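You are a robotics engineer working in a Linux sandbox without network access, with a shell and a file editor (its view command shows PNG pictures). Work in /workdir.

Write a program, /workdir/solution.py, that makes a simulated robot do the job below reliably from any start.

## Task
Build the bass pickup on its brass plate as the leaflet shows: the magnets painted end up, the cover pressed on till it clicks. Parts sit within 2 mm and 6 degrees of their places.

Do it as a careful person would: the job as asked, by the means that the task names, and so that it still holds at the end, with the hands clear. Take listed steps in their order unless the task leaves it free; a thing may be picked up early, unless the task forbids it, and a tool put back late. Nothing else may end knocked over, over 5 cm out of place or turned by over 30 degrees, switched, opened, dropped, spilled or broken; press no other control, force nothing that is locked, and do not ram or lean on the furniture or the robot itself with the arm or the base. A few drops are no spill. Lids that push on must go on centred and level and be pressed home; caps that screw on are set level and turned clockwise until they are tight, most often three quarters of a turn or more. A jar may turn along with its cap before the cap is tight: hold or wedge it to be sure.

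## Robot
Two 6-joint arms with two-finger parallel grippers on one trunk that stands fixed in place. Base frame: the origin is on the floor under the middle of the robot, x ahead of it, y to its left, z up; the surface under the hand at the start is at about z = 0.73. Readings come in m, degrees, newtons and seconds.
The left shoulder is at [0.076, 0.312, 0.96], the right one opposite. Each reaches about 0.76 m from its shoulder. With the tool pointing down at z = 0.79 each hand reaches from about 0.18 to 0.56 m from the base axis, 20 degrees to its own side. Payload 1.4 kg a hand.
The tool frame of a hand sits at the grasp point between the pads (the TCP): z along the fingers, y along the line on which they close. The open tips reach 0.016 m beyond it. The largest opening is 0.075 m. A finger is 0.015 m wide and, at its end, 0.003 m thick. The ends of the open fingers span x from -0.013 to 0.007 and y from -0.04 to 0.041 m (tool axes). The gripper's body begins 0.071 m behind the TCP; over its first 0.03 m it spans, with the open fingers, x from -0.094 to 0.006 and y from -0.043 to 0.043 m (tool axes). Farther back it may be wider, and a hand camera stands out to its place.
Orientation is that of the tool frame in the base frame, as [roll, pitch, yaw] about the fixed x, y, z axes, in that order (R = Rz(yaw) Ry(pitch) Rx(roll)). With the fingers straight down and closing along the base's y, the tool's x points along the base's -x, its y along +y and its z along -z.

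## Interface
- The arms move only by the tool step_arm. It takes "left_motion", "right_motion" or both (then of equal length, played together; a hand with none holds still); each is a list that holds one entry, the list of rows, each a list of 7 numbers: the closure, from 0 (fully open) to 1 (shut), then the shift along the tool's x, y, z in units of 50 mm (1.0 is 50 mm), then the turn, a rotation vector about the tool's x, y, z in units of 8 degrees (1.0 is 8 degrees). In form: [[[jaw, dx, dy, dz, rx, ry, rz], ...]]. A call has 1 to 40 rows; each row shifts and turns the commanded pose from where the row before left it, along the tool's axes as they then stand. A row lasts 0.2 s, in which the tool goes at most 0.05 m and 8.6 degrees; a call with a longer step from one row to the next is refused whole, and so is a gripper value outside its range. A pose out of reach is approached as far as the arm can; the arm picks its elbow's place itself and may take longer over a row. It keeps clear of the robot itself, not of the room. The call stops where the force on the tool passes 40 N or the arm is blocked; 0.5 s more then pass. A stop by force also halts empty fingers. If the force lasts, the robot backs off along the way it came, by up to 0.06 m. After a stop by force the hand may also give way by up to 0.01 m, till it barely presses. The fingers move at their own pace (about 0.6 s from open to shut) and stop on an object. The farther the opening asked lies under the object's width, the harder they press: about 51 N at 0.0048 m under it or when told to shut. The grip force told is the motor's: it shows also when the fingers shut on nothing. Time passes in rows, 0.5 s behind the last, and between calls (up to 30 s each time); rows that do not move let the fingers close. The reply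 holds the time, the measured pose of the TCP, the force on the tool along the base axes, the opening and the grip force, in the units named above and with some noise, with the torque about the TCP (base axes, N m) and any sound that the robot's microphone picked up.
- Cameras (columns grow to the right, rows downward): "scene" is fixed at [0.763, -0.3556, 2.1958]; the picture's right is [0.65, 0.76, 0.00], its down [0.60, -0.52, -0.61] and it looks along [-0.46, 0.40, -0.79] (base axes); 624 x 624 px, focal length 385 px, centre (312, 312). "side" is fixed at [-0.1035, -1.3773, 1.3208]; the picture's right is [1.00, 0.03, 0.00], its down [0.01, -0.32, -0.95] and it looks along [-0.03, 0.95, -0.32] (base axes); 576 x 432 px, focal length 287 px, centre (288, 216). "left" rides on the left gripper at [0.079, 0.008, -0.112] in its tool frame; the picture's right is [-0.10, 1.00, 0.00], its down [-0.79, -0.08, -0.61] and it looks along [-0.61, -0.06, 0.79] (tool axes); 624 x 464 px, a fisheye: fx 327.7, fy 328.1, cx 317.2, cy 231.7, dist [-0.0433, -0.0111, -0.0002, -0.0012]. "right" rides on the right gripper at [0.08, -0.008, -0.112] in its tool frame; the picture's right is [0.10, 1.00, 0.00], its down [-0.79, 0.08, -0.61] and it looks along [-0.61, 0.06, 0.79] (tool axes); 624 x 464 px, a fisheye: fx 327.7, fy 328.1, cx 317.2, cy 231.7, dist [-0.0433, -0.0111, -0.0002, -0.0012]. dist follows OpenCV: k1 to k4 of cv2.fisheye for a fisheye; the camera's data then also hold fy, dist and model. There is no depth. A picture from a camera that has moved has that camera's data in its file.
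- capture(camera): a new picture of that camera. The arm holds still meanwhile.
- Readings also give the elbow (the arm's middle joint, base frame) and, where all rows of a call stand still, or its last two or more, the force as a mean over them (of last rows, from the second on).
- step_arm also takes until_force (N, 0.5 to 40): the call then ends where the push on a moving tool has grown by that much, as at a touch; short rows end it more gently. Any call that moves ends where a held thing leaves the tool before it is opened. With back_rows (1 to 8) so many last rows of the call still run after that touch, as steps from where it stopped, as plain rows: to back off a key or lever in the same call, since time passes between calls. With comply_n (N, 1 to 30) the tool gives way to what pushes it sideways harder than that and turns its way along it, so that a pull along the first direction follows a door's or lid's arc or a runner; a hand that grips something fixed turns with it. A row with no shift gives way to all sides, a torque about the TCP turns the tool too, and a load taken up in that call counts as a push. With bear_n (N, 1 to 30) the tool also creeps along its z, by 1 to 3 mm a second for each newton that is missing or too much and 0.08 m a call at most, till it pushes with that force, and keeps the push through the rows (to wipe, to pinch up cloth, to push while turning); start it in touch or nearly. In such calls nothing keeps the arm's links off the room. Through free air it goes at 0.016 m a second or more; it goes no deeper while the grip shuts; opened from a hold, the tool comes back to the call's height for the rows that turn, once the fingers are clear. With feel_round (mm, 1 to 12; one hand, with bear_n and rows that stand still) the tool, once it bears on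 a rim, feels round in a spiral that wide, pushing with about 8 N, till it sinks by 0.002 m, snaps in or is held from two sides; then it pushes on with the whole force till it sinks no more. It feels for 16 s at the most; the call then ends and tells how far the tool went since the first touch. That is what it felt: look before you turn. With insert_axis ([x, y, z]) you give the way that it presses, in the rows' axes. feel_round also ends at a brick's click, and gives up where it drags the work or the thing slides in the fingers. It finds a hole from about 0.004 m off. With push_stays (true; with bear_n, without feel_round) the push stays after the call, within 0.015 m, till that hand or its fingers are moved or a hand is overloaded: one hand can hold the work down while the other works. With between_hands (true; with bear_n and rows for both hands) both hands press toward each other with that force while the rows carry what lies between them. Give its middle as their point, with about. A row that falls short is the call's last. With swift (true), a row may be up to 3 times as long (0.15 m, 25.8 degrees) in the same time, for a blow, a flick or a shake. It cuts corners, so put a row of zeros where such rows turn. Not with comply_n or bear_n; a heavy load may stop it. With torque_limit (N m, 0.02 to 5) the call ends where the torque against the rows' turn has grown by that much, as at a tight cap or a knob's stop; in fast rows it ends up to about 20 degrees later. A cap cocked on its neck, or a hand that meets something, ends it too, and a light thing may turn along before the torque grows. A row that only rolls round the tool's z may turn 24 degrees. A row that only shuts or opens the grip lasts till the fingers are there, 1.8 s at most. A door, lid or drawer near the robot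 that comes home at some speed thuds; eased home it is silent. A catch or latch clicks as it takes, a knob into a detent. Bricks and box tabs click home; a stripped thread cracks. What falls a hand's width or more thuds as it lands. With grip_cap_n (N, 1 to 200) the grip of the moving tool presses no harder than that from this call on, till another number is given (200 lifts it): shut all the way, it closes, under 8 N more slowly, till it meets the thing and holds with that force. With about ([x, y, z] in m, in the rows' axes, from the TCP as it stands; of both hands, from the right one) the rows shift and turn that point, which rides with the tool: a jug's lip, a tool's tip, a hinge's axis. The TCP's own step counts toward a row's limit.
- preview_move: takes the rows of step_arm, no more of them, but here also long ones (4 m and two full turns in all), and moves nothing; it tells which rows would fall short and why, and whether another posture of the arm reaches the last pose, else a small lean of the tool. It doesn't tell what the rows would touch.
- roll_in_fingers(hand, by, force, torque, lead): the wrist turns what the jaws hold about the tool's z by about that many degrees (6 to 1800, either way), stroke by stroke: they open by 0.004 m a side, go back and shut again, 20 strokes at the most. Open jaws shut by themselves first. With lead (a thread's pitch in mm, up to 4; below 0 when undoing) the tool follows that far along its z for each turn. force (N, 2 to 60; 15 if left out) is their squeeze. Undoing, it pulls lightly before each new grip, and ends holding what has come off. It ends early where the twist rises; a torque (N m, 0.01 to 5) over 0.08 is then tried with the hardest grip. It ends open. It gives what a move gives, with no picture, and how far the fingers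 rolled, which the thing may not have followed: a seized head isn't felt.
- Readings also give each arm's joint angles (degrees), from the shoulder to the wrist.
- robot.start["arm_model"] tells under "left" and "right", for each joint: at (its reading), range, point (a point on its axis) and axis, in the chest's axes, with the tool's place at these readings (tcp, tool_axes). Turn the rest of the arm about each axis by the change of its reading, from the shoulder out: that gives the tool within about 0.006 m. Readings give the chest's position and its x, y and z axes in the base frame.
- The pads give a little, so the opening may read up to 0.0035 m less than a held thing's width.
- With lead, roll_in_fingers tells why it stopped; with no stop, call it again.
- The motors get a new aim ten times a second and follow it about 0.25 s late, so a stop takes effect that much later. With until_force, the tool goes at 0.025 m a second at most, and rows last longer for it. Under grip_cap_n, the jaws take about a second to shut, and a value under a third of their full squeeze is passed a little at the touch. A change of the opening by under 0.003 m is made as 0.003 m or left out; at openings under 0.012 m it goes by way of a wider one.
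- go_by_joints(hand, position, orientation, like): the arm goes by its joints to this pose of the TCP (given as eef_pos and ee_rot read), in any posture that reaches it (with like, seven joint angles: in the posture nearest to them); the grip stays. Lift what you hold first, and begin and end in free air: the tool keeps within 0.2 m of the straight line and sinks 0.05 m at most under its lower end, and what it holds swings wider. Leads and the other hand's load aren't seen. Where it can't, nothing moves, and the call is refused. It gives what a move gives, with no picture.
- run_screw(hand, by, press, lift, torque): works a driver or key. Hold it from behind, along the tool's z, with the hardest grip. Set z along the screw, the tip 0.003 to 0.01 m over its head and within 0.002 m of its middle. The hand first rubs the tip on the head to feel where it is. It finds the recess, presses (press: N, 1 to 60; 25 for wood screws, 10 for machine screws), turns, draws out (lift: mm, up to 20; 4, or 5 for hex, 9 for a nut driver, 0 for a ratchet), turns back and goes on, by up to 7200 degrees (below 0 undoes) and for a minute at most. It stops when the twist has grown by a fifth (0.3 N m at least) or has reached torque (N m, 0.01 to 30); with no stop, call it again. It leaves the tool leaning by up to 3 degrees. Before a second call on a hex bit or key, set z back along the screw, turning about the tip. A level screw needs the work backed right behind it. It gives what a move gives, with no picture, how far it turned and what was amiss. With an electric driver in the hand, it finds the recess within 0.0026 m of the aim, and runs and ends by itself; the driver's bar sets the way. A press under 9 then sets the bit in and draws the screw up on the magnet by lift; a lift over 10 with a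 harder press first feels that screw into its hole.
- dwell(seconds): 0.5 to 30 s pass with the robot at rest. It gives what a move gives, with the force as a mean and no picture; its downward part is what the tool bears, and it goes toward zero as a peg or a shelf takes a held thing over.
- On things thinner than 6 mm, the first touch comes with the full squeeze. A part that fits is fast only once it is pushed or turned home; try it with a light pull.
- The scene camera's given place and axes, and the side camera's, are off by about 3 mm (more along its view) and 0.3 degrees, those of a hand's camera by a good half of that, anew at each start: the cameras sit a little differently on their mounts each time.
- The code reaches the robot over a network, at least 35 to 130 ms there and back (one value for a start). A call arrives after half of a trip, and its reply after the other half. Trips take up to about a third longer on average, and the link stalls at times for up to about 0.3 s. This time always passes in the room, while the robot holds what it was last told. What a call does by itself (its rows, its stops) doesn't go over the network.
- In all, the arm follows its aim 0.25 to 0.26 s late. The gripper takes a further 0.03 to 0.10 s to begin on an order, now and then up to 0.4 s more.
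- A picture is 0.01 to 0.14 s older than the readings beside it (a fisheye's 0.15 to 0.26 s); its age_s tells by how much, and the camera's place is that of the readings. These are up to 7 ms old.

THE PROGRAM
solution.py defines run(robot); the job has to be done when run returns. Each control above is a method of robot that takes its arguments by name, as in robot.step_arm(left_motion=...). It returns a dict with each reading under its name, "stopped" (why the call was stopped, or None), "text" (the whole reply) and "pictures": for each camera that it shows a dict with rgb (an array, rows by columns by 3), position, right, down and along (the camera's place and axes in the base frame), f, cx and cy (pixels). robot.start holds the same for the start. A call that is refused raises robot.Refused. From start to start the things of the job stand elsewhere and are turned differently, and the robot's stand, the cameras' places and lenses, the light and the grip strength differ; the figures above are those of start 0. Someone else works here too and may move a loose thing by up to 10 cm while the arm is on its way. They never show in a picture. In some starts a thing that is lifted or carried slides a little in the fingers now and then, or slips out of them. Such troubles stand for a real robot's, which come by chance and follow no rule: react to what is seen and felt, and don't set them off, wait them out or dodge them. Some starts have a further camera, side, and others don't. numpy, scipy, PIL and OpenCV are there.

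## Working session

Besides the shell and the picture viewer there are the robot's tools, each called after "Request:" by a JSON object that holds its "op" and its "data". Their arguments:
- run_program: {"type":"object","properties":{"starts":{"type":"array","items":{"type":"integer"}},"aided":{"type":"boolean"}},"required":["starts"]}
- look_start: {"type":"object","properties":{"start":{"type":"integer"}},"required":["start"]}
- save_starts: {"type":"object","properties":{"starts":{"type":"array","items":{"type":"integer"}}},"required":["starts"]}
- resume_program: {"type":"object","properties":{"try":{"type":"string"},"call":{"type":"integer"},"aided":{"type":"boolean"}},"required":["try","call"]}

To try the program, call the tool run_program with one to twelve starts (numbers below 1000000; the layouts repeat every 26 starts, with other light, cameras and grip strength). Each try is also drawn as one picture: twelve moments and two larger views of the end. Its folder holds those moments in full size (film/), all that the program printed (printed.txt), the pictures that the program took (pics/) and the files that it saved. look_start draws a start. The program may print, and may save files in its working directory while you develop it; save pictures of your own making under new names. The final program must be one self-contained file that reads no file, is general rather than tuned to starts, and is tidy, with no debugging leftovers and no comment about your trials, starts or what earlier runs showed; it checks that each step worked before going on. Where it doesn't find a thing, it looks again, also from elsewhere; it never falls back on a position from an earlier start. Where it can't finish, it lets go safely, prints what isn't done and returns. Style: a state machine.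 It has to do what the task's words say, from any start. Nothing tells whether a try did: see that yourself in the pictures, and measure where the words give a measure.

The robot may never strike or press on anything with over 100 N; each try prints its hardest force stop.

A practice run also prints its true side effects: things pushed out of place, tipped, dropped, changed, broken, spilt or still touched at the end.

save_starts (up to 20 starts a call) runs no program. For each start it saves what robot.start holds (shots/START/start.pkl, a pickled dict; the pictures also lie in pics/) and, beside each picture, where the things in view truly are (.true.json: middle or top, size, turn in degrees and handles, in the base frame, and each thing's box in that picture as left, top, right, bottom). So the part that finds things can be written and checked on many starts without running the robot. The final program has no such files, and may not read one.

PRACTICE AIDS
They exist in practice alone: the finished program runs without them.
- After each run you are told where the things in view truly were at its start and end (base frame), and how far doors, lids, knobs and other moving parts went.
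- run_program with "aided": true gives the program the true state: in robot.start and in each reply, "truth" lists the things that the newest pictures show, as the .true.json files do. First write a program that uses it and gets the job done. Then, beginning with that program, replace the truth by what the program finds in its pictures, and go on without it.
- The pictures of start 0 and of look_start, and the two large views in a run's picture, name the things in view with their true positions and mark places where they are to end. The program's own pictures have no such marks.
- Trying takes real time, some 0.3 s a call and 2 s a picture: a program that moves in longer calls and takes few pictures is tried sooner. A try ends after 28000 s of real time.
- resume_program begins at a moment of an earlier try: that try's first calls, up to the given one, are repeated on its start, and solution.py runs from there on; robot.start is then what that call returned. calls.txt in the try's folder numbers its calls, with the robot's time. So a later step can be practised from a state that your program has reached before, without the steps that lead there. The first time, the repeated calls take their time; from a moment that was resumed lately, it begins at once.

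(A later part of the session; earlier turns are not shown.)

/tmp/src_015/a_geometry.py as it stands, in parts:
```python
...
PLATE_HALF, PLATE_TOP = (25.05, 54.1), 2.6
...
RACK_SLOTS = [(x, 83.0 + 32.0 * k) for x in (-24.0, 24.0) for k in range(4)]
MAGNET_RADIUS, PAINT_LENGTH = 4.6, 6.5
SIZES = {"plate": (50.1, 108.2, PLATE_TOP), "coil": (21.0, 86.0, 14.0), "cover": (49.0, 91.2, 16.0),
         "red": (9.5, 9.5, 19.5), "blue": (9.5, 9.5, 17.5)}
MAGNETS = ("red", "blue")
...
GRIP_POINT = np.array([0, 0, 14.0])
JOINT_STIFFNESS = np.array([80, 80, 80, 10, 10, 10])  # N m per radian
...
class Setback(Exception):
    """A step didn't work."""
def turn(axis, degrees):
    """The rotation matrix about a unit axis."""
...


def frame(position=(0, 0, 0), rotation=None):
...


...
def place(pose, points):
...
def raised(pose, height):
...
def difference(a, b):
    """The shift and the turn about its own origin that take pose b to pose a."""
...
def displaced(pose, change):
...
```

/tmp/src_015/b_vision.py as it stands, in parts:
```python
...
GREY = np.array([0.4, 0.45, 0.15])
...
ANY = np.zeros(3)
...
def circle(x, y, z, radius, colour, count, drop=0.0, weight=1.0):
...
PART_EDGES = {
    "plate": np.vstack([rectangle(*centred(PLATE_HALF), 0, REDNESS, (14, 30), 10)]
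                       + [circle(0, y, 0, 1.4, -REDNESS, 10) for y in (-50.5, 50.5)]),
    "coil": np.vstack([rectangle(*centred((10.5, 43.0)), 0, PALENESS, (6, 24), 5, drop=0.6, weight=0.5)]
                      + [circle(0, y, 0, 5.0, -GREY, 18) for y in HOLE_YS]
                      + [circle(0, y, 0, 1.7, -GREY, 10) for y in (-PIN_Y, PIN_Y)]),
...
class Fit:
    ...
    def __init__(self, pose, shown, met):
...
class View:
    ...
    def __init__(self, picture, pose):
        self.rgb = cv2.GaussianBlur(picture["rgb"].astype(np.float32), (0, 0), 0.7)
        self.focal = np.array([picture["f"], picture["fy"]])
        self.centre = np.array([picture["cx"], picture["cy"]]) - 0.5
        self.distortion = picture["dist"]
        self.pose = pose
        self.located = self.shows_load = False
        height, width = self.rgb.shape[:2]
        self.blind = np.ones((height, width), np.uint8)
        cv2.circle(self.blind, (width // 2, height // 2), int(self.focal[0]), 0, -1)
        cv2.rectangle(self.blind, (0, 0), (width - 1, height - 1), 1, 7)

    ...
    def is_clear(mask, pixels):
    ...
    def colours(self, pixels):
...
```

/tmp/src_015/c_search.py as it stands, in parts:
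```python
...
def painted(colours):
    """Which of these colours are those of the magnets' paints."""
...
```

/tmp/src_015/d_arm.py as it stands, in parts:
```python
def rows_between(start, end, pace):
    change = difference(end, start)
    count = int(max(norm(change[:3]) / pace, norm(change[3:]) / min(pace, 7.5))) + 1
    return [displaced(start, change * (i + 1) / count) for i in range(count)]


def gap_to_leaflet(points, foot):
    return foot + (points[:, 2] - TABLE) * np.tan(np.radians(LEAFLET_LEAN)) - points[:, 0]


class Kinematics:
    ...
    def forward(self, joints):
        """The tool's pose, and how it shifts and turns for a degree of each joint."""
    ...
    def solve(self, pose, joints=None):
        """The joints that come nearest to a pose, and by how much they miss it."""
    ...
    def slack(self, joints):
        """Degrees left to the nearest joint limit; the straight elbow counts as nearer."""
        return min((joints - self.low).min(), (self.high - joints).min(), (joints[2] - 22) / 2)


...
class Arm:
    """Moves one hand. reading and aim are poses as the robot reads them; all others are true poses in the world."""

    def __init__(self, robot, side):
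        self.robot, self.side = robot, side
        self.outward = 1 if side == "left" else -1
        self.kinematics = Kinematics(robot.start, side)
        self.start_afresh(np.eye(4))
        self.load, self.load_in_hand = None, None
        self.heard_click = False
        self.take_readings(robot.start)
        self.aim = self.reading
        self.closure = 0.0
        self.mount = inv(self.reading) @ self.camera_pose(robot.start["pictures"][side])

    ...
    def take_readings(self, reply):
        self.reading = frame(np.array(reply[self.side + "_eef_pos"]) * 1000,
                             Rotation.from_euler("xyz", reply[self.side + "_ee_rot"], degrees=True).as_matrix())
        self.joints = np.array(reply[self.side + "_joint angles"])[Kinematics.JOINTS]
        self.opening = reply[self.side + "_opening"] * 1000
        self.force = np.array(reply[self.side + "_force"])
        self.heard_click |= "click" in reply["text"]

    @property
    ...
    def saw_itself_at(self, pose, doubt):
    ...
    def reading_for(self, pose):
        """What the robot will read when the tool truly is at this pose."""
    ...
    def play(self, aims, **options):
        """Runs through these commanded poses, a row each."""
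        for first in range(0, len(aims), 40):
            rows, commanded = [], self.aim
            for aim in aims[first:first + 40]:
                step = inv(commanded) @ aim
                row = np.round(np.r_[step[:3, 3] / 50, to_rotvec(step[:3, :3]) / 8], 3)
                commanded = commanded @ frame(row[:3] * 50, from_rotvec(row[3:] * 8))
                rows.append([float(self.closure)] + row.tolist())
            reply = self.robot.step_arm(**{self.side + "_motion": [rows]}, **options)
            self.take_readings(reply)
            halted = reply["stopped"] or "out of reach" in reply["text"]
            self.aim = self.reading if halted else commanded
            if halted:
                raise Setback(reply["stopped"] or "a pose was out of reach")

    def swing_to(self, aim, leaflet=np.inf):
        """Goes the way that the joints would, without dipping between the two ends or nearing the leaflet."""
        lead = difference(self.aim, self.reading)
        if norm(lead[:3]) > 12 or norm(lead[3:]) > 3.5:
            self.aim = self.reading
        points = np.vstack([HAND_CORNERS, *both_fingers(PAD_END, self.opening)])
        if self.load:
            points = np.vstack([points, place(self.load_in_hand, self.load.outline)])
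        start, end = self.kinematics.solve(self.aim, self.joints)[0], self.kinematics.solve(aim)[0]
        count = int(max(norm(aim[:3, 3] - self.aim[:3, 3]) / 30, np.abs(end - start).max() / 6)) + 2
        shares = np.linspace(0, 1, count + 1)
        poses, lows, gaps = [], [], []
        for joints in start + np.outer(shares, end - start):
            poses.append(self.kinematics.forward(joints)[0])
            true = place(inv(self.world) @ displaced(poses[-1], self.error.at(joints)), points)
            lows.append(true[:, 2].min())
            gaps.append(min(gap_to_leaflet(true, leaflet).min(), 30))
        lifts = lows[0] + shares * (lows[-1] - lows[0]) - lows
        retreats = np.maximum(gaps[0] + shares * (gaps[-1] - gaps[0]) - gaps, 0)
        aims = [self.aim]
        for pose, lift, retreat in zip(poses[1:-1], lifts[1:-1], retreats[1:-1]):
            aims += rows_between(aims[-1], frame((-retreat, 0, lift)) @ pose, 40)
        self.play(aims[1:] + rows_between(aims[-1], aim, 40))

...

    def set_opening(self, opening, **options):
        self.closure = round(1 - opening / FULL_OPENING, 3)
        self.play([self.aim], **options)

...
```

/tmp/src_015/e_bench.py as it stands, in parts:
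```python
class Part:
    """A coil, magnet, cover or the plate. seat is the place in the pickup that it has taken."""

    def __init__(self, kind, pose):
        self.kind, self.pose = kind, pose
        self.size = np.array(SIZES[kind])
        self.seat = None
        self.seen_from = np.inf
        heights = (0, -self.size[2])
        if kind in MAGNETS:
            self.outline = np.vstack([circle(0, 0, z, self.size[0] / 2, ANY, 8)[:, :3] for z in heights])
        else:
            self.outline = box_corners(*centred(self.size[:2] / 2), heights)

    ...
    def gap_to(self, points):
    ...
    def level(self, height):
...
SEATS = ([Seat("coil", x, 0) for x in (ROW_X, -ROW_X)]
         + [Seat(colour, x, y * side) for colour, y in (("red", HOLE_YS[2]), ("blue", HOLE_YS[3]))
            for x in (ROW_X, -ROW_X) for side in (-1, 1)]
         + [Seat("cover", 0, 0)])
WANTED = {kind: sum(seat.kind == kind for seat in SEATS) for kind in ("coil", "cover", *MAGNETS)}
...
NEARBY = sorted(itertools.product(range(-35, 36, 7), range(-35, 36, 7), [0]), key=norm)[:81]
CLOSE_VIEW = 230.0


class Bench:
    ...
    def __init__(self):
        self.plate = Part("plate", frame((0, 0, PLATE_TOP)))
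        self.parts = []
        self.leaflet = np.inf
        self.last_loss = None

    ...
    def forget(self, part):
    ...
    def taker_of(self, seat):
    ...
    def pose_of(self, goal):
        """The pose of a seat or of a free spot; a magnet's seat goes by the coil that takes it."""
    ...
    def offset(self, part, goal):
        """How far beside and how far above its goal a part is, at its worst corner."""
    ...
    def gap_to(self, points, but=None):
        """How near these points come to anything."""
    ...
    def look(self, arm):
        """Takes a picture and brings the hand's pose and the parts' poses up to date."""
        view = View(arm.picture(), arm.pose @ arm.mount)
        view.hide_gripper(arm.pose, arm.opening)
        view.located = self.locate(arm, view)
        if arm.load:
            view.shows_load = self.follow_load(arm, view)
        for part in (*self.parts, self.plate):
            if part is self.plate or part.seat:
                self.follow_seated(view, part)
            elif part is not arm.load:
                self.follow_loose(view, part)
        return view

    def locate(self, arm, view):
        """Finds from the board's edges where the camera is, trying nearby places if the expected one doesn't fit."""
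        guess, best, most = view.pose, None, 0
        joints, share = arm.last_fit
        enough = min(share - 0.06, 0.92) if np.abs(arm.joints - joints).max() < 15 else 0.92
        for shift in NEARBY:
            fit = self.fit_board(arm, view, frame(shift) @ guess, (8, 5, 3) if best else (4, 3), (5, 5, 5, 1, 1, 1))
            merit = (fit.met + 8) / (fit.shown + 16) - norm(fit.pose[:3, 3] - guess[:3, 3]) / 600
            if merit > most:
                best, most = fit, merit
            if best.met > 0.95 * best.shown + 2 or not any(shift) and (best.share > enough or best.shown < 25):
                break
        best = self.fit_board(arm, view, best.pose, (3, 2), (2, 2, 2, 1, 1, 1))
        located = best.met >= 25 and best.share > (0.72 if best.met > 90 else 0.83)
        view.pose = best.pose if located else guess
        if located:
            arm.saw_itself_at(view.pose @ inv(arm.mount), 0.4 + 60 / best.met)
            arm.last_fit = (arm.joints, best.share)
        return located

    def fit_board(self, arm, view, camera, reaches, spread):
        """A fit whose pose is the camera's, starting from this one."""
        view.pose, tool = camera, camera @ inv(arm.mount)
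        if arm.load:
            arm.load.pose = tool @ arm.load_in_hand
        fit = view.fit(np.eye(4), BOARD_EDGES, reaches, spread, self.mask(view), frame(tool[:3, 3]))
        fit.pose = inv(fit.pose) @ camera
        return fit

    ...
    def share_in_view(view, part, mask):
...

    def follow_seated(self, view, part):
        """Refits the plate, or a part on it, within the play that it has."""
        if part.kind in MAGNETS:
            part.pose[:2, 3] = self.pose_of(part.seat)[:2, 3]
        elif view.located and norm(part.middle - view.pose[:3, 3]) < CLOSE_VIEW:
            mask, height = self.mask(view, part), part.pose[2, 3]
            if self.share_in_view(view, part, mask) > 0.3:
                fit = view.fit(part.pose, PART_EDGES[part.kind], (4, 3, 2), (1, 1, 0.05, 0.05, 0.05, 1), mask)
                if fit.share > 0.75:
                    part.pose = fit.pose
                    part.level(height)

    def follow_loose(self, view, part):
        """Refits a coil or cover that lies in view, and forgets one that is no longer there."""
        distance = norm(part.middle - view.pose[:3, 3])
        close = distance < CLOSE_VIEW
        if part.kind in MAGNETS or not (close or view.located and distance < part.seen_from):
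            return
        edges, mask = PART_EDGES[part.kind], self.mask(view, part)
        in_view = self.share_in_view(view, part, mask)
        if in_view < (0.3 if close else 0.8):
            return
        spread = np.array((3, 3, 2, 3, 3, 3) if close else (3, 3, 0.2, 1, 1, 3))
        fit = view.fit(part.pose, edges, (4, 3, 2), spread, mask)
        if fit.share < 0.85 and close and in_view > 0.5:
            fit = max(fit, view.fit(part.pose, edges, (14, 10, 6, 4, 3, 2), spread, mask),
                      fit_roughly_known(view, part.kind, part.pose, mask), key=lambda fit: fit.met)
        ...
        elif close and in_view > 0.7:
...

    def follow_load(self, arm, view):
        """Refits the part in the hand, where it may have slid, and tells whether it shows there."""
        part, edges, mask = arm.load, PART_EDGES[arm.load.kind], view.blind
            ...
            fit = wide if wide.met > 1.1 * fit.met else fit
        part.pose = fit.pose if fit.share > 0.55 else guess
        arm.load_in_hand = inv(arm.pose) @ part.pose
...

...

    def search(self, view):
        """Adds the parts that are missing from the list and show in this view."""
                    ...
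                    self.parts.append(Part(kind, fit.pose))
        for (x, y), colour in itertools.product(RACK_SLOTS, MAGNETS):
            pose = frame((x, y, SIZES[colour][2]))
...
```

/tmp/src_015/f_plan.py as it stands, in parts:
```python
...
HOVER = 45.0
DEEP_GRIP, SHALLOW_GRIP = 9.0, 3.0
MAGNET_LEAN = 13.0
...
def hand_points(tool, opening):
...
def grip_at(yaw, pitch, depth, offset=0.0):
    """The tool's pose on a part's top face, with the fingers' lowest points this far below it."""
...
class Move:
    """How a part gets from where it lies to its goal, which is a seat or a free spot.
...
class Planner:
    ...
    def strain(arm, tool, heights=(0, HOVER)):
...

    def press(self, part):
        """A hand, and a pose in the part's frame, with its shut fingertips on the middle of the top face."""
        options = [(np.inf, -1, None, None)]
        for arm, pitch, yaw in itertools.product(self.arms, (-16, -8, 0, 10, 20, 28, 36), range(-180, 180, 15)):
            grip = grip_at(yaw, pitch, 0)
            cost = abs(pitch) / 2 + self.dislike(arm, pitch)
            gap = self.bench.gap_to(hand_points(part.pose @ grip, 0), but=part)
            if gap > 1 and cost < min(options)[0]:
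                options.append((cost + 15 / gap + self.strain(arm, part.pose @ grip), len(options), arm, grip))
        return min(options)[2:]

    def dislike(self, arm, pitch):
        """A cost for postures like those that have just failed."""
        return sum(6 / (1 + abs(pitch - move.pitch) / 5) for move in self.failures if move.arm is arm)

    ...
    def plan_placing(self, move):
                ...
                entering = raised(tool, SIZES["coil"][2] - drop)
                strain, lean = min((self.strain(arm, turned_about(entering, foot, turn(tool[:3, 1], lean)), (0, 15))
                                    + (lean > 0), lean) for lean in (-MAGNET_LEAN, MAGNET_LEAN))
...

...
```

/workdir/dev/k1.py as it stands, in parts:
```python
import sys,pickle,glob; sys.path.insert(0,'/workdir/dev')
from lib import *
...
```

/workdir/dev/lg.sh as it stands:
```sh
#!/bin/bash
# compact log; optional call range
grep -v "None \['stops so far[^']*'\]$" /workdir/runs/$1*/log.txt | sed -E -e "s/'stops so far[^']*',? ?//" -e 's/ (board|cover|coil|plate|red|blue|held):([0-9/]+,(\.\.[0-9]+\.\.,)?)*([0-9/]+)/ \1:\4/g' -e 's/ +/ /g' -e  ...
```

View /workdir/start0/pics/000_scene.png

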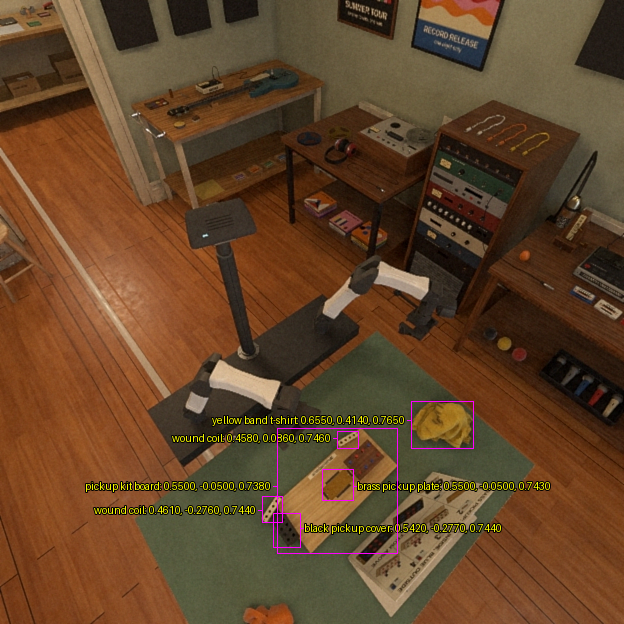

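```bash
cd /workdir && dev/lg.sh 015_start9 0 260 | cut -c1-190 | head -150
```

```text
STATE 0 t0 get_ready 
STATE 6 t6 find_kit 
STATE 13 t18 choose 
 parts plate(0.0 0.0 2.6 y-0.0 t0.0) cover(-52.0 -135.0 16.0 y2.9 t0.2) coil(9.9 -135.1 14.0 y-4.7 t1.7) coil(86.1 -185.4 14.0 y29.6 t2.2) leaflet 168.6 magnets 8
STATE 13 t18 approach right coil(9.9 -135.1 14.0 y-4.7 t1.7) pitch -24 open 35 spin 0 lean 0 
 look 18 r ok corr [0.22 13.41 0.58 -0.24 -0.63 -0.2 ] op 35.1 board:169/169 cover:142/162 coil:52/52 plate:51/54 
 look 21 r ok corr [-0.09 1.9 0.13 0.05 -0.04 0.14] op 35.1 board:136/137 cover:137/162 coil:86/86 plate:39/40 
STATE 21 t31 grasp 
 settle 2 [0.65 -0.63 -0.52 0.09 -0.32 -0.1 ] aim-read [-1.2 -0.9 -2.4] F [3.3 -0.5 -0.3]
 settle 0 [0.53 0.35 -0.39 0.12 0.13 0.01] aim-read [-0.7 -0.6 -2.8] F [0.7 -0.4 -0.1]
 look 26 r ok corr [-0.16 0.75 0.14 0. 0.03 0.07] op 35.1 board:116/116 cover:141/169 coil:125/126 
 look 29 r ok corr [0.46 -0.31 -0.36 0.02 0.16 0. ] op 21.0 board:111/112 cover:154/185 coil:152/152 
STATE 30 t40 carry 
 look 33 r ok corr [-0.55 0.62 -0.51 -0.01 -0.19 0. ] op 21.0 board:137/137 coil:152/152 cover:146/184 plate:40/42 load coil(5.0 -134.8 46.8 y-4.7 t1.4) [0.36 -0.02 9.46] 
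 look 36 r ok corr [4.41 -5.68 -3.25 -0.15 0.15 -0.13] op 21.0 board:245/246 coil:101/123 plate:46/53 load coil(15.1 -5.7 45.3 y-0.3 t0.5) [0.34 -0.01 9.45] 
STATE 36 t45 lower_into_place 
 look 39 r ok corr [1.08 -0.47 0.19 0. -0.05 -0.01] op 21.0 board:246/250 coil:117/123 plate:47/51 load coil(12.6 -1.9 27.0 y0.0 t0.5) [0.33 -0.01 9.48] 
 settle 4 [0.94 0.2 1.11 0.26 -0.48 -0.1 ] aim-read [1.2 2.2 4.1] F [-1.2 -0.6 -0.7]
 look 45 r ok corr [0.34 0.36 -0.12 -0.03 -0.14 -0.05] op 21.0 board:252/252 coil:114/123 plate:46/51 load coil(10.6 0.1 23.7 y0.0 t0.4) [0.33 -0.01 9.47] 
 settle 4 [0.79 0.15 0.16 0.12 -0.12 -0.05] aim-read [2.8 2.2 5. ] F [-0.2 -1.1 -1. ]
 look 51 r ok corr [-0.07 0.29 -0.27 0.02 -0.03 0. ] op 21.0 board:252/252 coil:114/123 plate:48/53 load coil(10.2 0.0 24.1 y-0.1 t0.2) [0.35 -0.02 9.42] 
 settle 4 [0.78 0.03 -0.52 -0.13 -0.23 0.06] aim-read [2.4 0.5 2.6] F [0.5 -1. -0.1]
 look 58 r ok corr [0.26 0.23 1.16 -0.04 -0. -0.01] op 21.0 board:248/249 coil:120/123 plate:53/55 load coil(12.2 0.8 21.4 y-0.2 t0.1) [0.34 -0.02 9.46] 
 OFF coil [1.01 4.82] [0.74 0.67 4.77] t0.1
 look 61 r ok corr [0.18 -0.29 -0.15 0.08 -0.07 -0.07] op 21.0 board:248/248 coil:117/123 plate:52/56 load coil(11.6 0.5 17.1 y-0.1 t0.3) [0.38 -0.01 9.39] 
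 OFF coil [0.38 0.73] [0.22 0.17 0.51] t0.3
STATE 61 t66 release 
 look 65 r ok corr [-0.58 0.28 -0.88 -0.02 0.08 0.01] op 26.9 board:250/251 coil:135/152 plate:64/68 
 OFF coil [0.54 0.31] [0.29 0.3 0.23] t0.4
STATE 65 t70 choose 
 parts plate(0.2 0.3 2.6 y-0.2 t0.0) cover(-51.9 -135.2 16.2 y3.0 t0.2) coil(11.8 0.6 16.6 y-0.4 t0.0)* coil(86.2 -185.1 13.9 y29.5 t0.2) leaflet 168.6 magnets 8
STATE 65 t70 approach right coil(86.2 -185.1 13.9 y29.5 t0.2) pitch -24 open 35 spin -180 lean 0 
 look 70 r ok corr [1.43 2.57 1.06 0.15 0.1 -0.08] op 34.9 board:41/41 coil:152/152 
 look 73 r ok corr [1.08 -0.15 -0. -0.02 -0.14 0.08] op 34.9 board:36/36 coil:152/152 
STATE 73 t85 grasp 
 settle 2 [0.32 -0.01 0.1 -0.08 -0.37 0.24] aim-read [-0.9 -1.6 -2.2] F [-2.1 0.3 0. ]
 settle 4 [-0.16 0.38 -0.88 0.11 -0.17 -0.12] aim-read [-1.4 -0.1 -2.8] F [-0.8 0.2 -0.7]
 look 82 r ok corr [-0.07 0.94 -0.24 -0.01 -0.01 -0.01] op 34.9 board:34/34 coil:149/152 
 look 85 r ok corr [0.15 0.46 0.2 0.04 0.01 0.15] op 20.6 board:33/33 coil:114/127 
STATE 86 t96 carry 
 look 89 r ok corr [-0.58 0.32 -0.36 -0.06 0.02 -0.06] op 20.6 board:43/44 coil:104/127 load coil(81.1 -185.4 45.7 y29.5 t2.1) [-1.58 0.12 16. ] 
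 look 92 r ok corr [-0.12 1.04 0.09 -0.07 -0.13 0.22] op 20.6 board:260/261 coil:68/68 load coil(-10.3 1.5 47.2 y-179.9 t0.5) [-1.54 0.09 15.85] 
STATE 92 t108 lower_into_place 
 look 95 r ok corr [0.24 -0.24 0.05 0.04 0.04 -0.03] op 20.6 board:268/269 coil:75/75 plate:30/34 load coil(-11.7 0.2 36.1 y179.7 t0.4) [-1.58 0.08 15.96] 
 settle 4 [0.23 0.82 0.31 0.01 -0.23 0.22] aim-read [0. 2.6 1.2] F [-4.2 -0.2 0.3]
 look 101 r ok corr [-0.1 -0.07 -0.13 -0.02 0.01 0.05] op 20.6 board:266/266 coil:77/78 plate:25/38 load coil(-12.3 -0.5 33.1 y179.6 t0.3) [-1.58 0.08 16.01] 
 settle 4 [0.76 1.22 2.25 0.07 -0.01 0.13] aim-read [0.4 2.9 3.7] F [-2.2 0.2 -1.7]
 look 107 r ok corr [-0.71 0.4 -0.34 -0.06 0.09 0.08] op 20.6 board:266/266 coil:89/89 load coil(-13.4 -0.4 30.5 y179.8 t0.2) [-1.58 0.08 15.99] 
 settle 2 [0.11 -0.11 0.36 -0.08 -0.05 -0.01] aim-read [1.2 1.6 4.4] F [-1.3 0.3 -0.6]
 look 112 r ok corr [0.4 -0.38 0.64 -0.02 0.04 -0.11] op 20.6 board:269/269 coil:69/69 plate:33/37 load coil(-9.0 0.6 31.2 y179.8 t0.6) [-1.57 0.09 15.97] 
 settle 3 [-3.09 -1.85 -4.71 -0.84 0.5 -0.02] aim-read [-6.2 -1.1 -10.9] F [-1.4 -0.2 2.2]
 look 117 r ok corr [0.3 -0.02 1. 0.06 -0.08 0. ] op 20.6 board:270/270 coil:64/64 load coil(-7.5 2.5 30.8 y179.8 t0.6) [-1.54 0.07 15.93] 
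 settle 0 [-3.37 -2.11 -6.35 0.11 0.6 -0.04] aim-read [-6.4 -0.8 -10.9] F [-1. -0.5 3.3]
 look 119 r ok corr [-0.02 0.01 -0. -0.01 -0.02 -0. ] op 20.6 board:270/270 coil:65/65 load coil(-7.5 2.5 30.8 y179.8 t0.7) [-1.54 0.08 15.95] 
 settle 0 [-3.35 -2.15 -6.83 0.23 0.65 -0.04] aim-read [-6.4 -0.8 -10.9] F [-0.1 -0.6 3.5]
 look 122 r ok corr [0.41 0.42 1.17 0.22 0. 0.05] op 20.6 board:264/269 coil:52/52 plate:34/34 load coil(-5.8 5.6 30.7 y179.9 t1.2) [-1.62 0.08 16.12] 
 OFF coil [7.34 14.51] [5.13 5.25 14.1 ] t1.2
 look 126 r ok corr [-0.99 1.93 -0.86 -0.15 -0.07 0.18] op 20.6 board:269/269 coil:61/61 plate:30/36 load coil(-8.1 4.7 30.6 y-179.7 t1.3) [-1.65 0.07 16.16] 
 settle 0 [-2.68 -4.27 -5.57 0.13 1.26 -0.42] aim-read [-9.5 -6. -15.3] F [0.3 -0.5 4.1]
 look 128 r ok corr [-0.02 -0. -0. 0.02 -0.01 -0. ] op 20.6 board:269/269 coil:61/61 plate:30/35 load coil(-8.1 4.7 30.6 y-179.7 t1.3) [-1.64 0.08 16.17] 
 settle 0 [-2.71 -4.32 -6.08 0.2 1.31 -0.38] aim-read [-9.5 -6. -15.4] F [0.3 -0.1 3.4]
 look 130 r ok corr [-0.02 -0.04 -0.01 0.04 -0. 0. ] op 20.6 board:268/269 coil:61/61 plate:28/35 load coil(-8.1 4.6 30.6 y-179.7 t1.4) [-1.64 0.07 16.17] 
 settle 0 [-2.68 -4.29 -6.58 0.22 1.36 -0.39] aim-read [-9.4 -6. -15.4] F [0.2 1. 3.4]
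 look 133 r ok corr [0.23 0.26 1.49 0.34 0.07 0.01] op 20.6 board:272/272 coil:61/61 plate:29/32 load coil(-7.9 4.6 30.7 y-179.7 t0.9) [-1.71 0.08 16.3 ] 
 OFF coil [5.29 14.38] [3.04 4.23 14.08] t0.9
 look 137 r ok corr [-0.09 0.46 -0.93 -0.05 0.01 -0.03] op 20.6 board:273/274 coil:62/62 load coil(-8.8 3.7 30.7 y-179.8 t1.0) [-1.68 0.08 16.27] 
 settle 0 [-1.9 -3.29 -5.73 0.04 1.01 -0.09] aim-read [-9.7 -9.1 -19.4] F [-1.1 0.1 4.7]
 look 139 r ok corr [-0. 0. -0.01 0. -0.01 -0. ] op 20.6 board:272/274 coil:62/62 load coil(-8.8 3.7 30.7 y-179.8 t1.1) [-1.68 0.08 16.29] 
 settle 0 [-1.88 -3.33 -6.21 0.15 1.11 -0.08] aim-read [-9.7 -9.1 -19.4] F [-1.6 -1.5 4.1]
 look 141 r ok corr [0.01 0.01 0.01 -0. -0. 0. ] op 20.6 board:272/274 coil:62/62 load coil(-8.8 3.7 30.8 y-179.8 t1.2) [-1.66 0.06 16.24] 
 settle 0 [-1.86 -3.33 -6.77 0.13 1.17 -0.09] aim-read [-9.7 -9.1 -19.4] F [-1.2 0.6 3.7]
 look 144 r ok corr [0.09 0.01 1.58 0.15 -0.05 -0.07] op 20.8 board:272/273 coil:62/62 load coil(-8.7 3.8 31.1 y-179.9 t0.3) [-1.59 0.05 16.19] 
 OFF coil [4.05 14.74] [2.2 3.37 14.55] t0.3
 look 148 r ok corr [-0.19 -0.03 -1.8 -0.21 0.1 0.01] op 20.8 board:267/267 coil:87/87 plate:33/39 load coil(-12.4 -0.5 22.2 y-179.8 t0.4) [-1.55 0.04 16.1 ] 
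 settle 0 [1.47 0.81 2.72 0.41 -0.15 -0.15] aim-read [-8.8 -8.5 -15.6] F [0.7 -0.1 4.5]
 look 150 r ok corr [-0.01 -0.05 -0.02 0.01 -0. 0. ] op 20.8 board:267/267 coil:87/87 plate:33/41 load coil(-12.4 -0.6 22.2 y-179.8 t0.2) [-1.58 0.04 16.14] 
 settle 0 [1.45 0.9 2.31 0.18 -0.11 -0.14] aim-read [-8.8 -8.5 -15.6] F [1.1 0.7 3.6]
 look 152 r ok corr [-0. -0.03 -0. -0. -0. -0. ] op 20.8 board:266/266 coil:87/87 plate:33/41 load coil(-12.4 -0.6 22.2 y-179.8 t0.2) [-1.57 0.05 16.13] 
 settle 0 [1.45 0.9 1.8 0.19 -0.06 -0.14] aim-read [-8.8 -8.4 -15.6] F [1.9 1.6 3.5]
 look 155 r ok corr [0.22 -0.38 0.39 0.11 -0.07 -0.06] op 20.8 board:267/267 coil:87/87 plate:33/42 load coil(-12.3 -0.6 22.2 y-179.8 t0.3) [-1.58 0.04 16.15] 
 OFF coil [1.78 5.84] [-1.42 -0.95 5.58] t0.3
 look 158 r ok corr [-0.18 -0.44 -0.02 0.02 -0.02 0. ] op 20.6 board:260/264 coil:86/87 plate:46/49 load coil(-10.8 -0.3 20.2 y179.9 t0.4) [-1.61 0.04 16.16] 
 OFF coil [0.45 3.85] [0.15 -0.36 3.58] t0.4
STATE 158 t163 release 
 look 162 r ok corr [-0.88 0.38 -1.72 -0.2 0.05 0.05] op 26.7 board:251/251 coil:139/139 plate:56/65 
 OFF coil [0.55 0.41] [-0.34 -0.4 0.13] t0.4
STATE 162 t167 choose 
 parts plate(0.2 -0.3 2.6 y-0.0 t0.0) cover(-51.9 -135.2 16.2 y3.0 t0.2) coil(11.1 -0.7 16.6 y0.0 t0.0)* coil(-11.4 -0.7 16.6 y0.0 t0.0)* leaflet 168.6 magnets 8
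STATE 162 t167 approach right red(-24.0 115.0 19.5 y-0.0 t0.0) pitch -16 open 24 spin -20 lean -13 
 look 167 r ok corr [2.59 -3.04 -0.16 -0.15 0.2 -0.12] op 23.5 board:332/335 coil:128/128 plate:51/52 
 look 170 r ok corr [1.07 -0.55 -0.12 -0.07 0.02 -0.08] op 23.5 board:311/315 coil:129/129 plate:45/46 
STATE 170 t182 grasp 
 settle 1 [-0.85 -0.78 -1.62 -0.03 0.19 -0.12] aim-read [-1.5 -1.5 -2.3] F [0.4 -0.7 0.5]
 settle 1 [0.1 0.69 0.45 0.26 -0.06 -0.01] aim-read [-1.6 -0.3 -2.5] F [-0.3 -0.9 0.2]
 look 175 r ok corr [-0.01 0.07 -0.05 0.05 -0.03 0.03] op 23.5 board:288/294 coil:129/129 plate:38/38 
 look 178 r ok corr [0.16 -0.16 -0.21 -0.04 0.11 0.03] op 8.2 board:287/290 coil:129/129 plate:37/37 
STATE 179 t190 recover !! 1 the grip on the red part is amiss
STATE 180 t192 choose 
 parts plate(0.3 -0.3 2.6 y0.0 t0.0) cover(-51.9 -135.2 16.2 y3.0 t0.2) coil(11.0 -0.8 16.6 y-0.1 t0.0)* coil(-11.4 -0.8 16.6 y-0.1 t0.0)* leaflet 168.6 magnets 8
STATE 180 t192 approach right red(-23.9 115.0 19.5 y-0.0 t0.0) pitch -24 open 24 spin -40 lean -13 
 look 185 r ok corr [-0.76 1.41 -1.39 0.02 0.05 -0.11] op 23.1 board:346/352 coil:128/128 plate:48/55 
 look 188 r ok corr [0.1 0.06 0.38 0.05 -0.01 0.09] op 23.1 board:319/334 coil:128/128 plate:46/49 
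STATE 188 t200 grasp 
 settle 2 [-0.42 -0.86 -1.6 0.07 0.29 -0.07] aim-read [-2.7 -0.4 -1.7] F [0.6 0.6 0.7]
 settle 4 [-0.06 -0.98 1.28 -0.05 0.02 -0.04] aim-read [-0.8 0.8 1. ] F [0.3 0. 0.6]
 look 197 r ok corr [-0.26 0.12 -0.67 -0.12 0.01 0.09] op 23.1 board:295/309 coil:152/152 plate:41/45 
 settle 4 [0.08 -0.06 0.75 -0.1 0.08 -0.11] aim-read [-0.3 0.8 4. ] F [0.1 0.8 -0.1]
 look 203 r ok corr [-0.23 0.78 -0.18 -0.02 0. 0. ] op 23.1 board:296/310 coil:152/152 plate:39/44 
 look 206 r ok corr [-1.1 0.88 -0.05 0.04 -0.02 0.11] op 8.0 board:297/316 coil:150/152 plate:38/46 
STATE 207 t217 carry 
 look 210 r ok corr [-0.15 0.56 -0.09 0.02 0.04 0.02] op 8.0 board:340/350 held:14/14 coil:152/152 plate:43/51 load red(-24.5 114.4 52.1 y-0.2 t0.2) [0.41 -0.04 12.08] 
 look 213 r ok corr [0.38 2.7 1.07 0.05 -0.12 0.17] op 8.0 board:247/250 held:7/14 coil:83/85 plate:48/54 load red(11.9 -5.7 57.1 y-39.8 t0.5) [0.41 -0.04 12.08] UNSEEN 
STATE 213 t222 insert_magnet 
 look 216 r ok corr [0.88 -2.16 -0.06 -0.13 0.13 -0.03] op 8.0 board:251/251 held:14/14 cover:203/204 coil:73/75 plate:49/55 load red(11.8 -12.9 40.4 y-40.8 t13.0) [0.35 -0.04 11.8 ] 
 settle 3 [-0.52 0.04 0.75 -0.06 -0.09 -0. ] aim-read [-1.5 -1.1 -0. ] F [0.4 0.8 -0.2]
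 look 221 r ok corr [0.12 -0.32 -0.19 0.03 0.01 -0.06] op 8.0 board:246/247 held:10/14 cover:198/204 coil:75/77 plate:50/55 load red(12.6 -12.2 38.3 y-40.8 t13.1) [0.24 -0.04 12.18] 
 look 224 r ok corr [1.03 -0.72 0.16 -0.02 -0.11 -0.22] op 8.0 board:226/227 held:14/14 cover:186/204 coil:70/75 plate:46/54 load red(11.3 -10.5 25.2 y-40.3 t0.7) [0.17 -0.05 11.92] 
 OFF red [0.37 3.15] [0.21 -0.31 3.15] t0.7
STATE 224 t234 release 
 look 228 r ok corr [-0.2 0.61 -1. 0.12 0.01 0.05] op 16.0 board:228/230 cover:192/204 coil:95/96 plate:48/54 
 OFF red [0.31 -0. ] [-0.21 -0.23 -0. ] t0.0
STATE 228 t238 choose 
 parts plate(0.4 -0.4 2.6 y-0.3 t0.0) cover(-52.2 -135.0 16.1 y2.9 t0.1) coil(11.8 -0.8 16.6 y-0.3 t0.0)* coil(-11.3 -0.7 16.6 y-0.1 t0.0)* leaflet 168.6 magnets 8
STATE 228 t238 approach right red(-24.0 147.0 19.5 y-0.0 t0.0) pitch -24 open 24 spin -20 lean 13 
 look 232 r ok corr [-5.75 -1.94 -1.43 -0.04 -0.23 0.35] op 23.9 board:246/257 
 look 235 r ok corr [0.25 -0.28 0.94 0.02 -0.07 -0. ] op 23.9 board:242/255 
STATE 235 t252 grasp 
 settle 2 [-0.43 -0.62 -0.32 0.09 0.13 0.01] aim-read [-2.9 -0.3 -0.6] F [1.1 0.7 0. ]
 settle 2 [-0.04 -0.54 0.16 -0.12 -0.1 0.1 ] aim-read [-2.7 -0.5 -1.6] F [2. 0.5 0.7]
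 look 242 r ok corr [0.09 -1.33 -0.36 -0.08 0.04 -0.03] op 23.9 board:233/241 
 look 245 r ok corr [1.75 0.65 0.22 -0.01 0.04 -0.15] op 8.2 board:248/253 
STATE 246 t262 carry 
 look 249 r ok corr [-0.32 -0.56 -0.92 0.08 0. -0.04] op 8.2 board:257/263 held:13/14 load red(-25.7 145.9 50.4 y-0.2 t0.5) [1.76 -0.01 8.83] 
 look 252 r ok corr [-0.05 2.3 0.19 -0.03 0.03 0.16] op 8.2 board:267/267 held:8/14 coil:121/121 load red(11.5 10.3 49.6 y-20.1 t0.2) [1.75 -0.01 8.84] 
STATE 252 t268 insert_magnet 
 look 255 r ok corr [0.8 -1.46 -1.96 -0.23 -0. -0.08] op 8.2 board:283/284 held:9/14 coil:121/121 plate:36/40 load red(14.3 4.6 44.2 y-21.4 t12.6) [1.66 -0.02 8.91] 
 settle 3 [-0.06 0.64 0.87 0.08 -0.21 -0.18] aim-read [-0.7 1.4 0.8] F [-0.2 0.5 0.2]
 look 260 r ok corr [0.54 -1.11 0.01 0.09 0.01 -0.16] op 8.2 board:287/287 held:10/14 coil:118/118 plate:35/39 load red(12.7 5.0 38.7 y-20.7 t13.1) [1.54 -0.04 8.93] 
 settle 1 [-0.53 0.49 -0.07 -0. -0.22 -0.01] aim-read [-1. 1.3 0.7] F [3.1 -1.1 -1.8]
```

```bash
cd /workdir && cat > /tmp/ed.py <<'EOF'
def edit(path, *pairs):
    s = open(path).read()
    for a, b in pairs:
        if isinstance(a, tuple):
            i = s.index(a[0]); j = s.index(a[1], i + 1) if a[1] else len(s)
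            s = s[:i] + b + s[j:]
        else:
            assert s.count(a) == 1, (s.count(a), a)
            s = s.replace(a, b)
    open(path, 'w').write(s)
EOF
cp /tmp/ed.py dev/ed.py
cat > /tmp/p1.py <<'EOF'
import sys; sys.path.insert(0, '/workdir/dev')
from ed import edit
edit('src/d_arm.py',
(('def rows_between', 'def gap_to_leaflet'), '''def rows_through(poses, pace):
    """Poses that lead from the first of these through the others, by so many millimetres or degrees a row."""
    rows = []
    for start, end in zip(poses, poses[1:]):
        change = difference(end, start)
        count = int(max(norm(change[:3]) / pace, norm(change[3:]) / min(pace, 7.5))) + 1
        rows += [displaced(start, change * (i + 1) / count) for i in range(count)]
    return rows


'''),
('(joints[2] - 22) / 2)', '(joints[2] - 32) / 2)'),
('''    """Moves one hand. reading and aim are poses as the robot reads them; all others are true poses in the world."""
''', '''    """Moves one hand. reading and aim are poses as the robot reads them; all others are true poses in the world.

    The joints are soft and sticky, so the tool stops short of its aim. That lead of the aim repeats
    well if the tool always comes by the same path, which is what descend and note_lead are for.
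    """
'''),
('''        self.aim = self.reading
        self.closure = 0.0
''', '''        self.aim, self.leads = self.reading, []
        self.closure = 0.0
'''),
('''        self.heard_click |= "click" in reply["text"]
''', '''        sounds = " ".join(line for line in reply["text"].splitlines() if "heard" in line)
        self.heard_click |= "snap" in sounds or "click" in sounds
'''),
(('''            halted = reply["stopped"] or "out of reach"''', '    def swing_to'), '''            if reply["stopped"] or "out of reach" in reply["text"]:
                self.aim, self.leads = self.reading, []
                raise Setback(reply["stopped"] or "a pose was out of reach")
            self.aim = commanded

    def aim_at(self, *aims, pace):
        self.play(rows_through([self.aim, *aims], pace))

'''),
('''        lead = difference(self.aim, self.reading)
        if norm(lead[:3]) > 12''', '''        lead, self.leads = difference(self.aim, self.reading), []
        if norm(lead[:3]) > 12'''),
(('''        aims = [self.aim]
        for pose, lift, retreat''', '    def set_opening'), '''        way = [frame((-retreat, 0, lift)) @ pose for pose, lift, retreat in zip(poses, lifts, retreats)]
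        self.aim_at(*way[1:-1], aim, pace=40)

    def go(self, pose, pace):
        """Moves by as much as a pose is away. Friction or a touch may keep the tool short of it."""
        self.aim_at(displaced(self.aim, difference(self.reading_for(pose), self.reading)), pace=pace)

    def note_lead(self):
        self.leads = self.leads[-2:] + [difference(self.aim, self.reading)]

    def aim_for(self, pose, force=None):
        """The aim with which a descent ends at this pose, and with which the fingertips then push by this force."""
        aim = displaced(self.reading_for(pose), np.mean(self.leads or [difference(self.aim, self.reading)], 0))
        if force is None:
            return aim
        joints = self.kinematics.solve(aim, self.joints)[0]
        jacobian, force = self.kinematics.forward(joints)[1], self.world[:3, :3] @ force
        torques = np.degrees(force @ jacobian[:3]) + np.cross(aim[:3, :3] @ GRIP_POINT, force) @ jacobian[3:]
        return self.kinematics.forward(joints + np.degrees(torques / 1000 / JOINT_STIFFNESS))[0]

    def descend(self, pose, height, aside=0.0):
        """Goes up and round to this height over a pose, coming across from the robot's side, and straight down to it."""
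        aim = self.aim_for(pose)
        over, across = raised(aim, height), np.cross(Z, aim[:3, 3] - self.kinematics.points[0])
        beside = frame(-8 * self.outward * across / norm(across) - aside * X) @ over
        clear = raised(self.aim, max(over[2, 3] + 6 - self.aim[2, 3], 0))
        self.play(rows_through([self.aim, clear, raised(beside, 10), beside, over, over], 9) + rows_through([over, aim], 3))

'''))

edit('src/b_vision.py', ('self.located = self.shows_load = False', 'self.located = self.misses_board = False'))

edit('src/e_bench.py',
('''    def __init__(self, kind, pose):
        self.kind, self.pose = kind, pose
        self.size = np.array(SIZES[kind])
        self.seat = None
''', '''    def __init__(self, kind, pose, seat=None):
        self.kind, self.pose, self.seat = kind, pose, seat
        self.size = np.array(SIZES[kind])
'''),
('''CLOSE_VIEW = 230.0
''', '''CLOSE_VIEW = 230.0
NEST = frame((0, 0, PLATE_TOP))
'''),
('Part("plate", frame((0, 0, PLATE_TOP)))', 'Part("plate", NEST)'),
('''        view.located = self.locate(arm, view)
        if arm.load:
            view.shows_load = self.follow_load(arm, view)
        for part in (*self.parts, self.plate):
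''', '''        self.locate(arm, view)
        if arm.load:
            self.follow_load(arm, view)
        for part in (self.plate, *self.parts):
'''),
(('''        located = best.met >= 25''', '    def fit_board'), '''        view.located = best.met >= 25 and best.share > (0.72 if best.met > 90 else 0.83)
        view.misses_board = best.shown > 80 and best.share < 0.6
        view.pose = best.pose if view.located else guess
        if view.located:
            arm.saw_itself_at(view.pose @ inv(arm.mount), 0.4 + 60 / best.met)
            arm.last_fit = (arm.joints, best.share)

'''),
(('    def follow_seated', '    def follow_loose'), '''    def follow_seated(self, view, part):
        """Refits the plate, or a coil on it, within the play that it has. Magnets and cover go by their seats."""
        if part.kind not in ("plate", "coil"):
            part.pose = self.pose_of(part.seat)
        elif view.located and norm(part.middle - view.pose[:3, 3]) < CLOSE_VIEW:
            mask, height = self.mask(view, part), part.pose[2, 3]
            if self.share_in_view(view, part, mask) > 0.3:
                fit = view.fit(part.pose, PART_EDGES[part.kind], (4, 3, 2), (1, 1, 0.05, 0.05, 0.05, 1), mask)
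                if fit.share > 0.75 and self.offset(Part(part.kind, fit.pose), part.seat or NEST)[0] < 1.6:
                    part.pose = fit.pose
                    part.level(height)

'''),
('"""Refits the part in the hand, where it may have slid, and tells whether it shows there."""', '"""Refits the part in the hand, where it may have slid."""'),
(('''        part.pose = fit.pose if fit.share > 0.55 else guess''', '    def search'), '''        slid = part.kind not in MAGNETS or norm(fit.pose[:3, 3] - guess[:3, 3]) > 1.8
        part.pose = fit.pose if fit.share > 0.55 and slid else guess
        arm.load_in_hand = inv(arm.pose) @ part.pose

    @staticmethod
    def paint_at(view, pose, mask):
        """The paint of a magnet at this pose: "red", "blue", None or "hidden". Under glare its side tells."""
        eye, paint = place(inv(pose), view.pose[:3, 3]), "hidden"
        near = MAGNET_RADIUS * eye * (1, 1, 0) / norm(eye[:2])
        top = np.vstack([circle(0, 0, -1, radius, ANY, 8)[:, :3] for radius in (1.5, 3)])
        side = [turn(Z, angle) @ near - depth * Z for angle in (-40, -15, 15, 40) for depth in (1.5, 2.5)]
        for points in (top, side):
            pixels = view.pixels(place(pose, points))
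            if paint not in MAGNETS and view.is_clear(mask, pixels).mean() > 0.9:
                shares = painted(view.colours(pixels[None]))
                paint = next((colour for colour in MAGNETS if shares[colour].mean() > 0.5), None)
        return paint

    def fit_magnet(self, view, magnet, pose, spread, painted_length=PAINT_LENGTH):
        """Moves a magnet to where it shows near this pose, and tells whether it does."""
        edges = PART_EDGES[magnet.kind].copy()
        edges[:, 9] = painted_length
        fit = view.fit(pose, edges, (6, 4, 3, 2), (*spread, 0.01, 0.01, 0.01))
        shows = fit.share > 0.7 and fit.met > 12 and self.paint_at(view, fit.pose, view.blind) in (magnet.kind, "hidden")
        magnet.pose = fit.pose if shows else magnet.pose
        return shows

    def confirm_standing(self, view, magnet):
        """Refits a magnet in the rack or on the board, or forgets it if its painted end isn't there."""
        if not self.fit_magnet(view, magnet, magnet.pose, (1.5, 1.5, 0.01)):
            if self.paint_at(view, magnet.pose, view.blind) not in (magnet.kind, "hidden"):
                self.forget(magnet)

    def confirm_inserted(self, view, magnet, seat):
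        """Finds how high a magnet stands in its hole, or forgets it if the hole shows dark and empty."""
        magnet.pose = home = self.pose_of(seat)
        protrusion = magnet.size[2] - SIZES["coil"][2]
        for rise in range(0, 13, 3):
            if self.fit_magnet(view, magnet, raised(home, rise), (0.3, 0.3, 1.0), min(protrusion + rise, PAINT_LENGTH)):
                return
        hole = view.pixels(place(home, circle(0, 0, -protrusion, 2.5, ANY, 8)[:, :3]))
        if self.paint_at(view, home, view.blind) is None and (view.colours(hole[None]) @ GREY).mean() < 70:
            self.forget(magnet)

'''),
(('''        for (x, y), colour in itertools.product(RACK_SLOTS''', None), '''        places = [(colour, frame((x, y, SIZES[colour][2])), None) for x, y in RACK_SLOTS for colour in MAGNETS]
        if all(self.taker_of(seat) for seat in SEATS if seat.kind == "coil"):
            places += [(seat.kind, self.pose_of(seat), seat) for seat in SEATS if seat.kind in MAGNETS]
        for colour, pose, seat in places:
            mask = self.mask(view, Part(colour, pose))
            free = all(part.gap_to(pose[None, :3, 3])[0] > 3 for part in self.parts if part.kind in MAGNETS)
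            if self.count(colour) < WANTED[colour] and free and self.paint_at(view, pose, mask) == colour:
                self.parts.append(Part(colour, pose, seat))


'''))

edit('src/f_plan.py',
('DEEP_GRIP, SHALLOW_GRIP = 9.0, 3.0', 'DEEP_GRIP, SHALLOW_GRIP = 8.5, 3.0'),
('turn(tool[:3, 1], lean)), (0, 15))', 'turn(tool[:3, 1], lean)), (0, 25))'),
(('    def press(self, part)', '    def dislike'), '''    def press(self, part):
        """A move whose hold has the shut fingertips on the middle of a part's top face, or None."""
        least, best = np.inf, None
        for arm, pitch, yaw in itertools.product(self.arms, (0, -8, 10, -16, 20, 28, 36), range(-180, 180, 15)):
            move = Move(arm, part, None, pitch, grip_at(yaw, pitch, 0))
            cost, tool = abs(pitch) / 2 + self.dislike(arm, pitch), part.pose @ move.hold
            gap = self.bench.gap_to(hand_points(tool, 0), but=part) if cost < least else 0
            if gap > 1:
                cost += 15 / gap + self.strain(arm, tool)
                if cost < least:
                    least, best = cost, move
        return best

'''))
EOF
python3 /tmp/p1.py && echo ok
```

```text
ok
```

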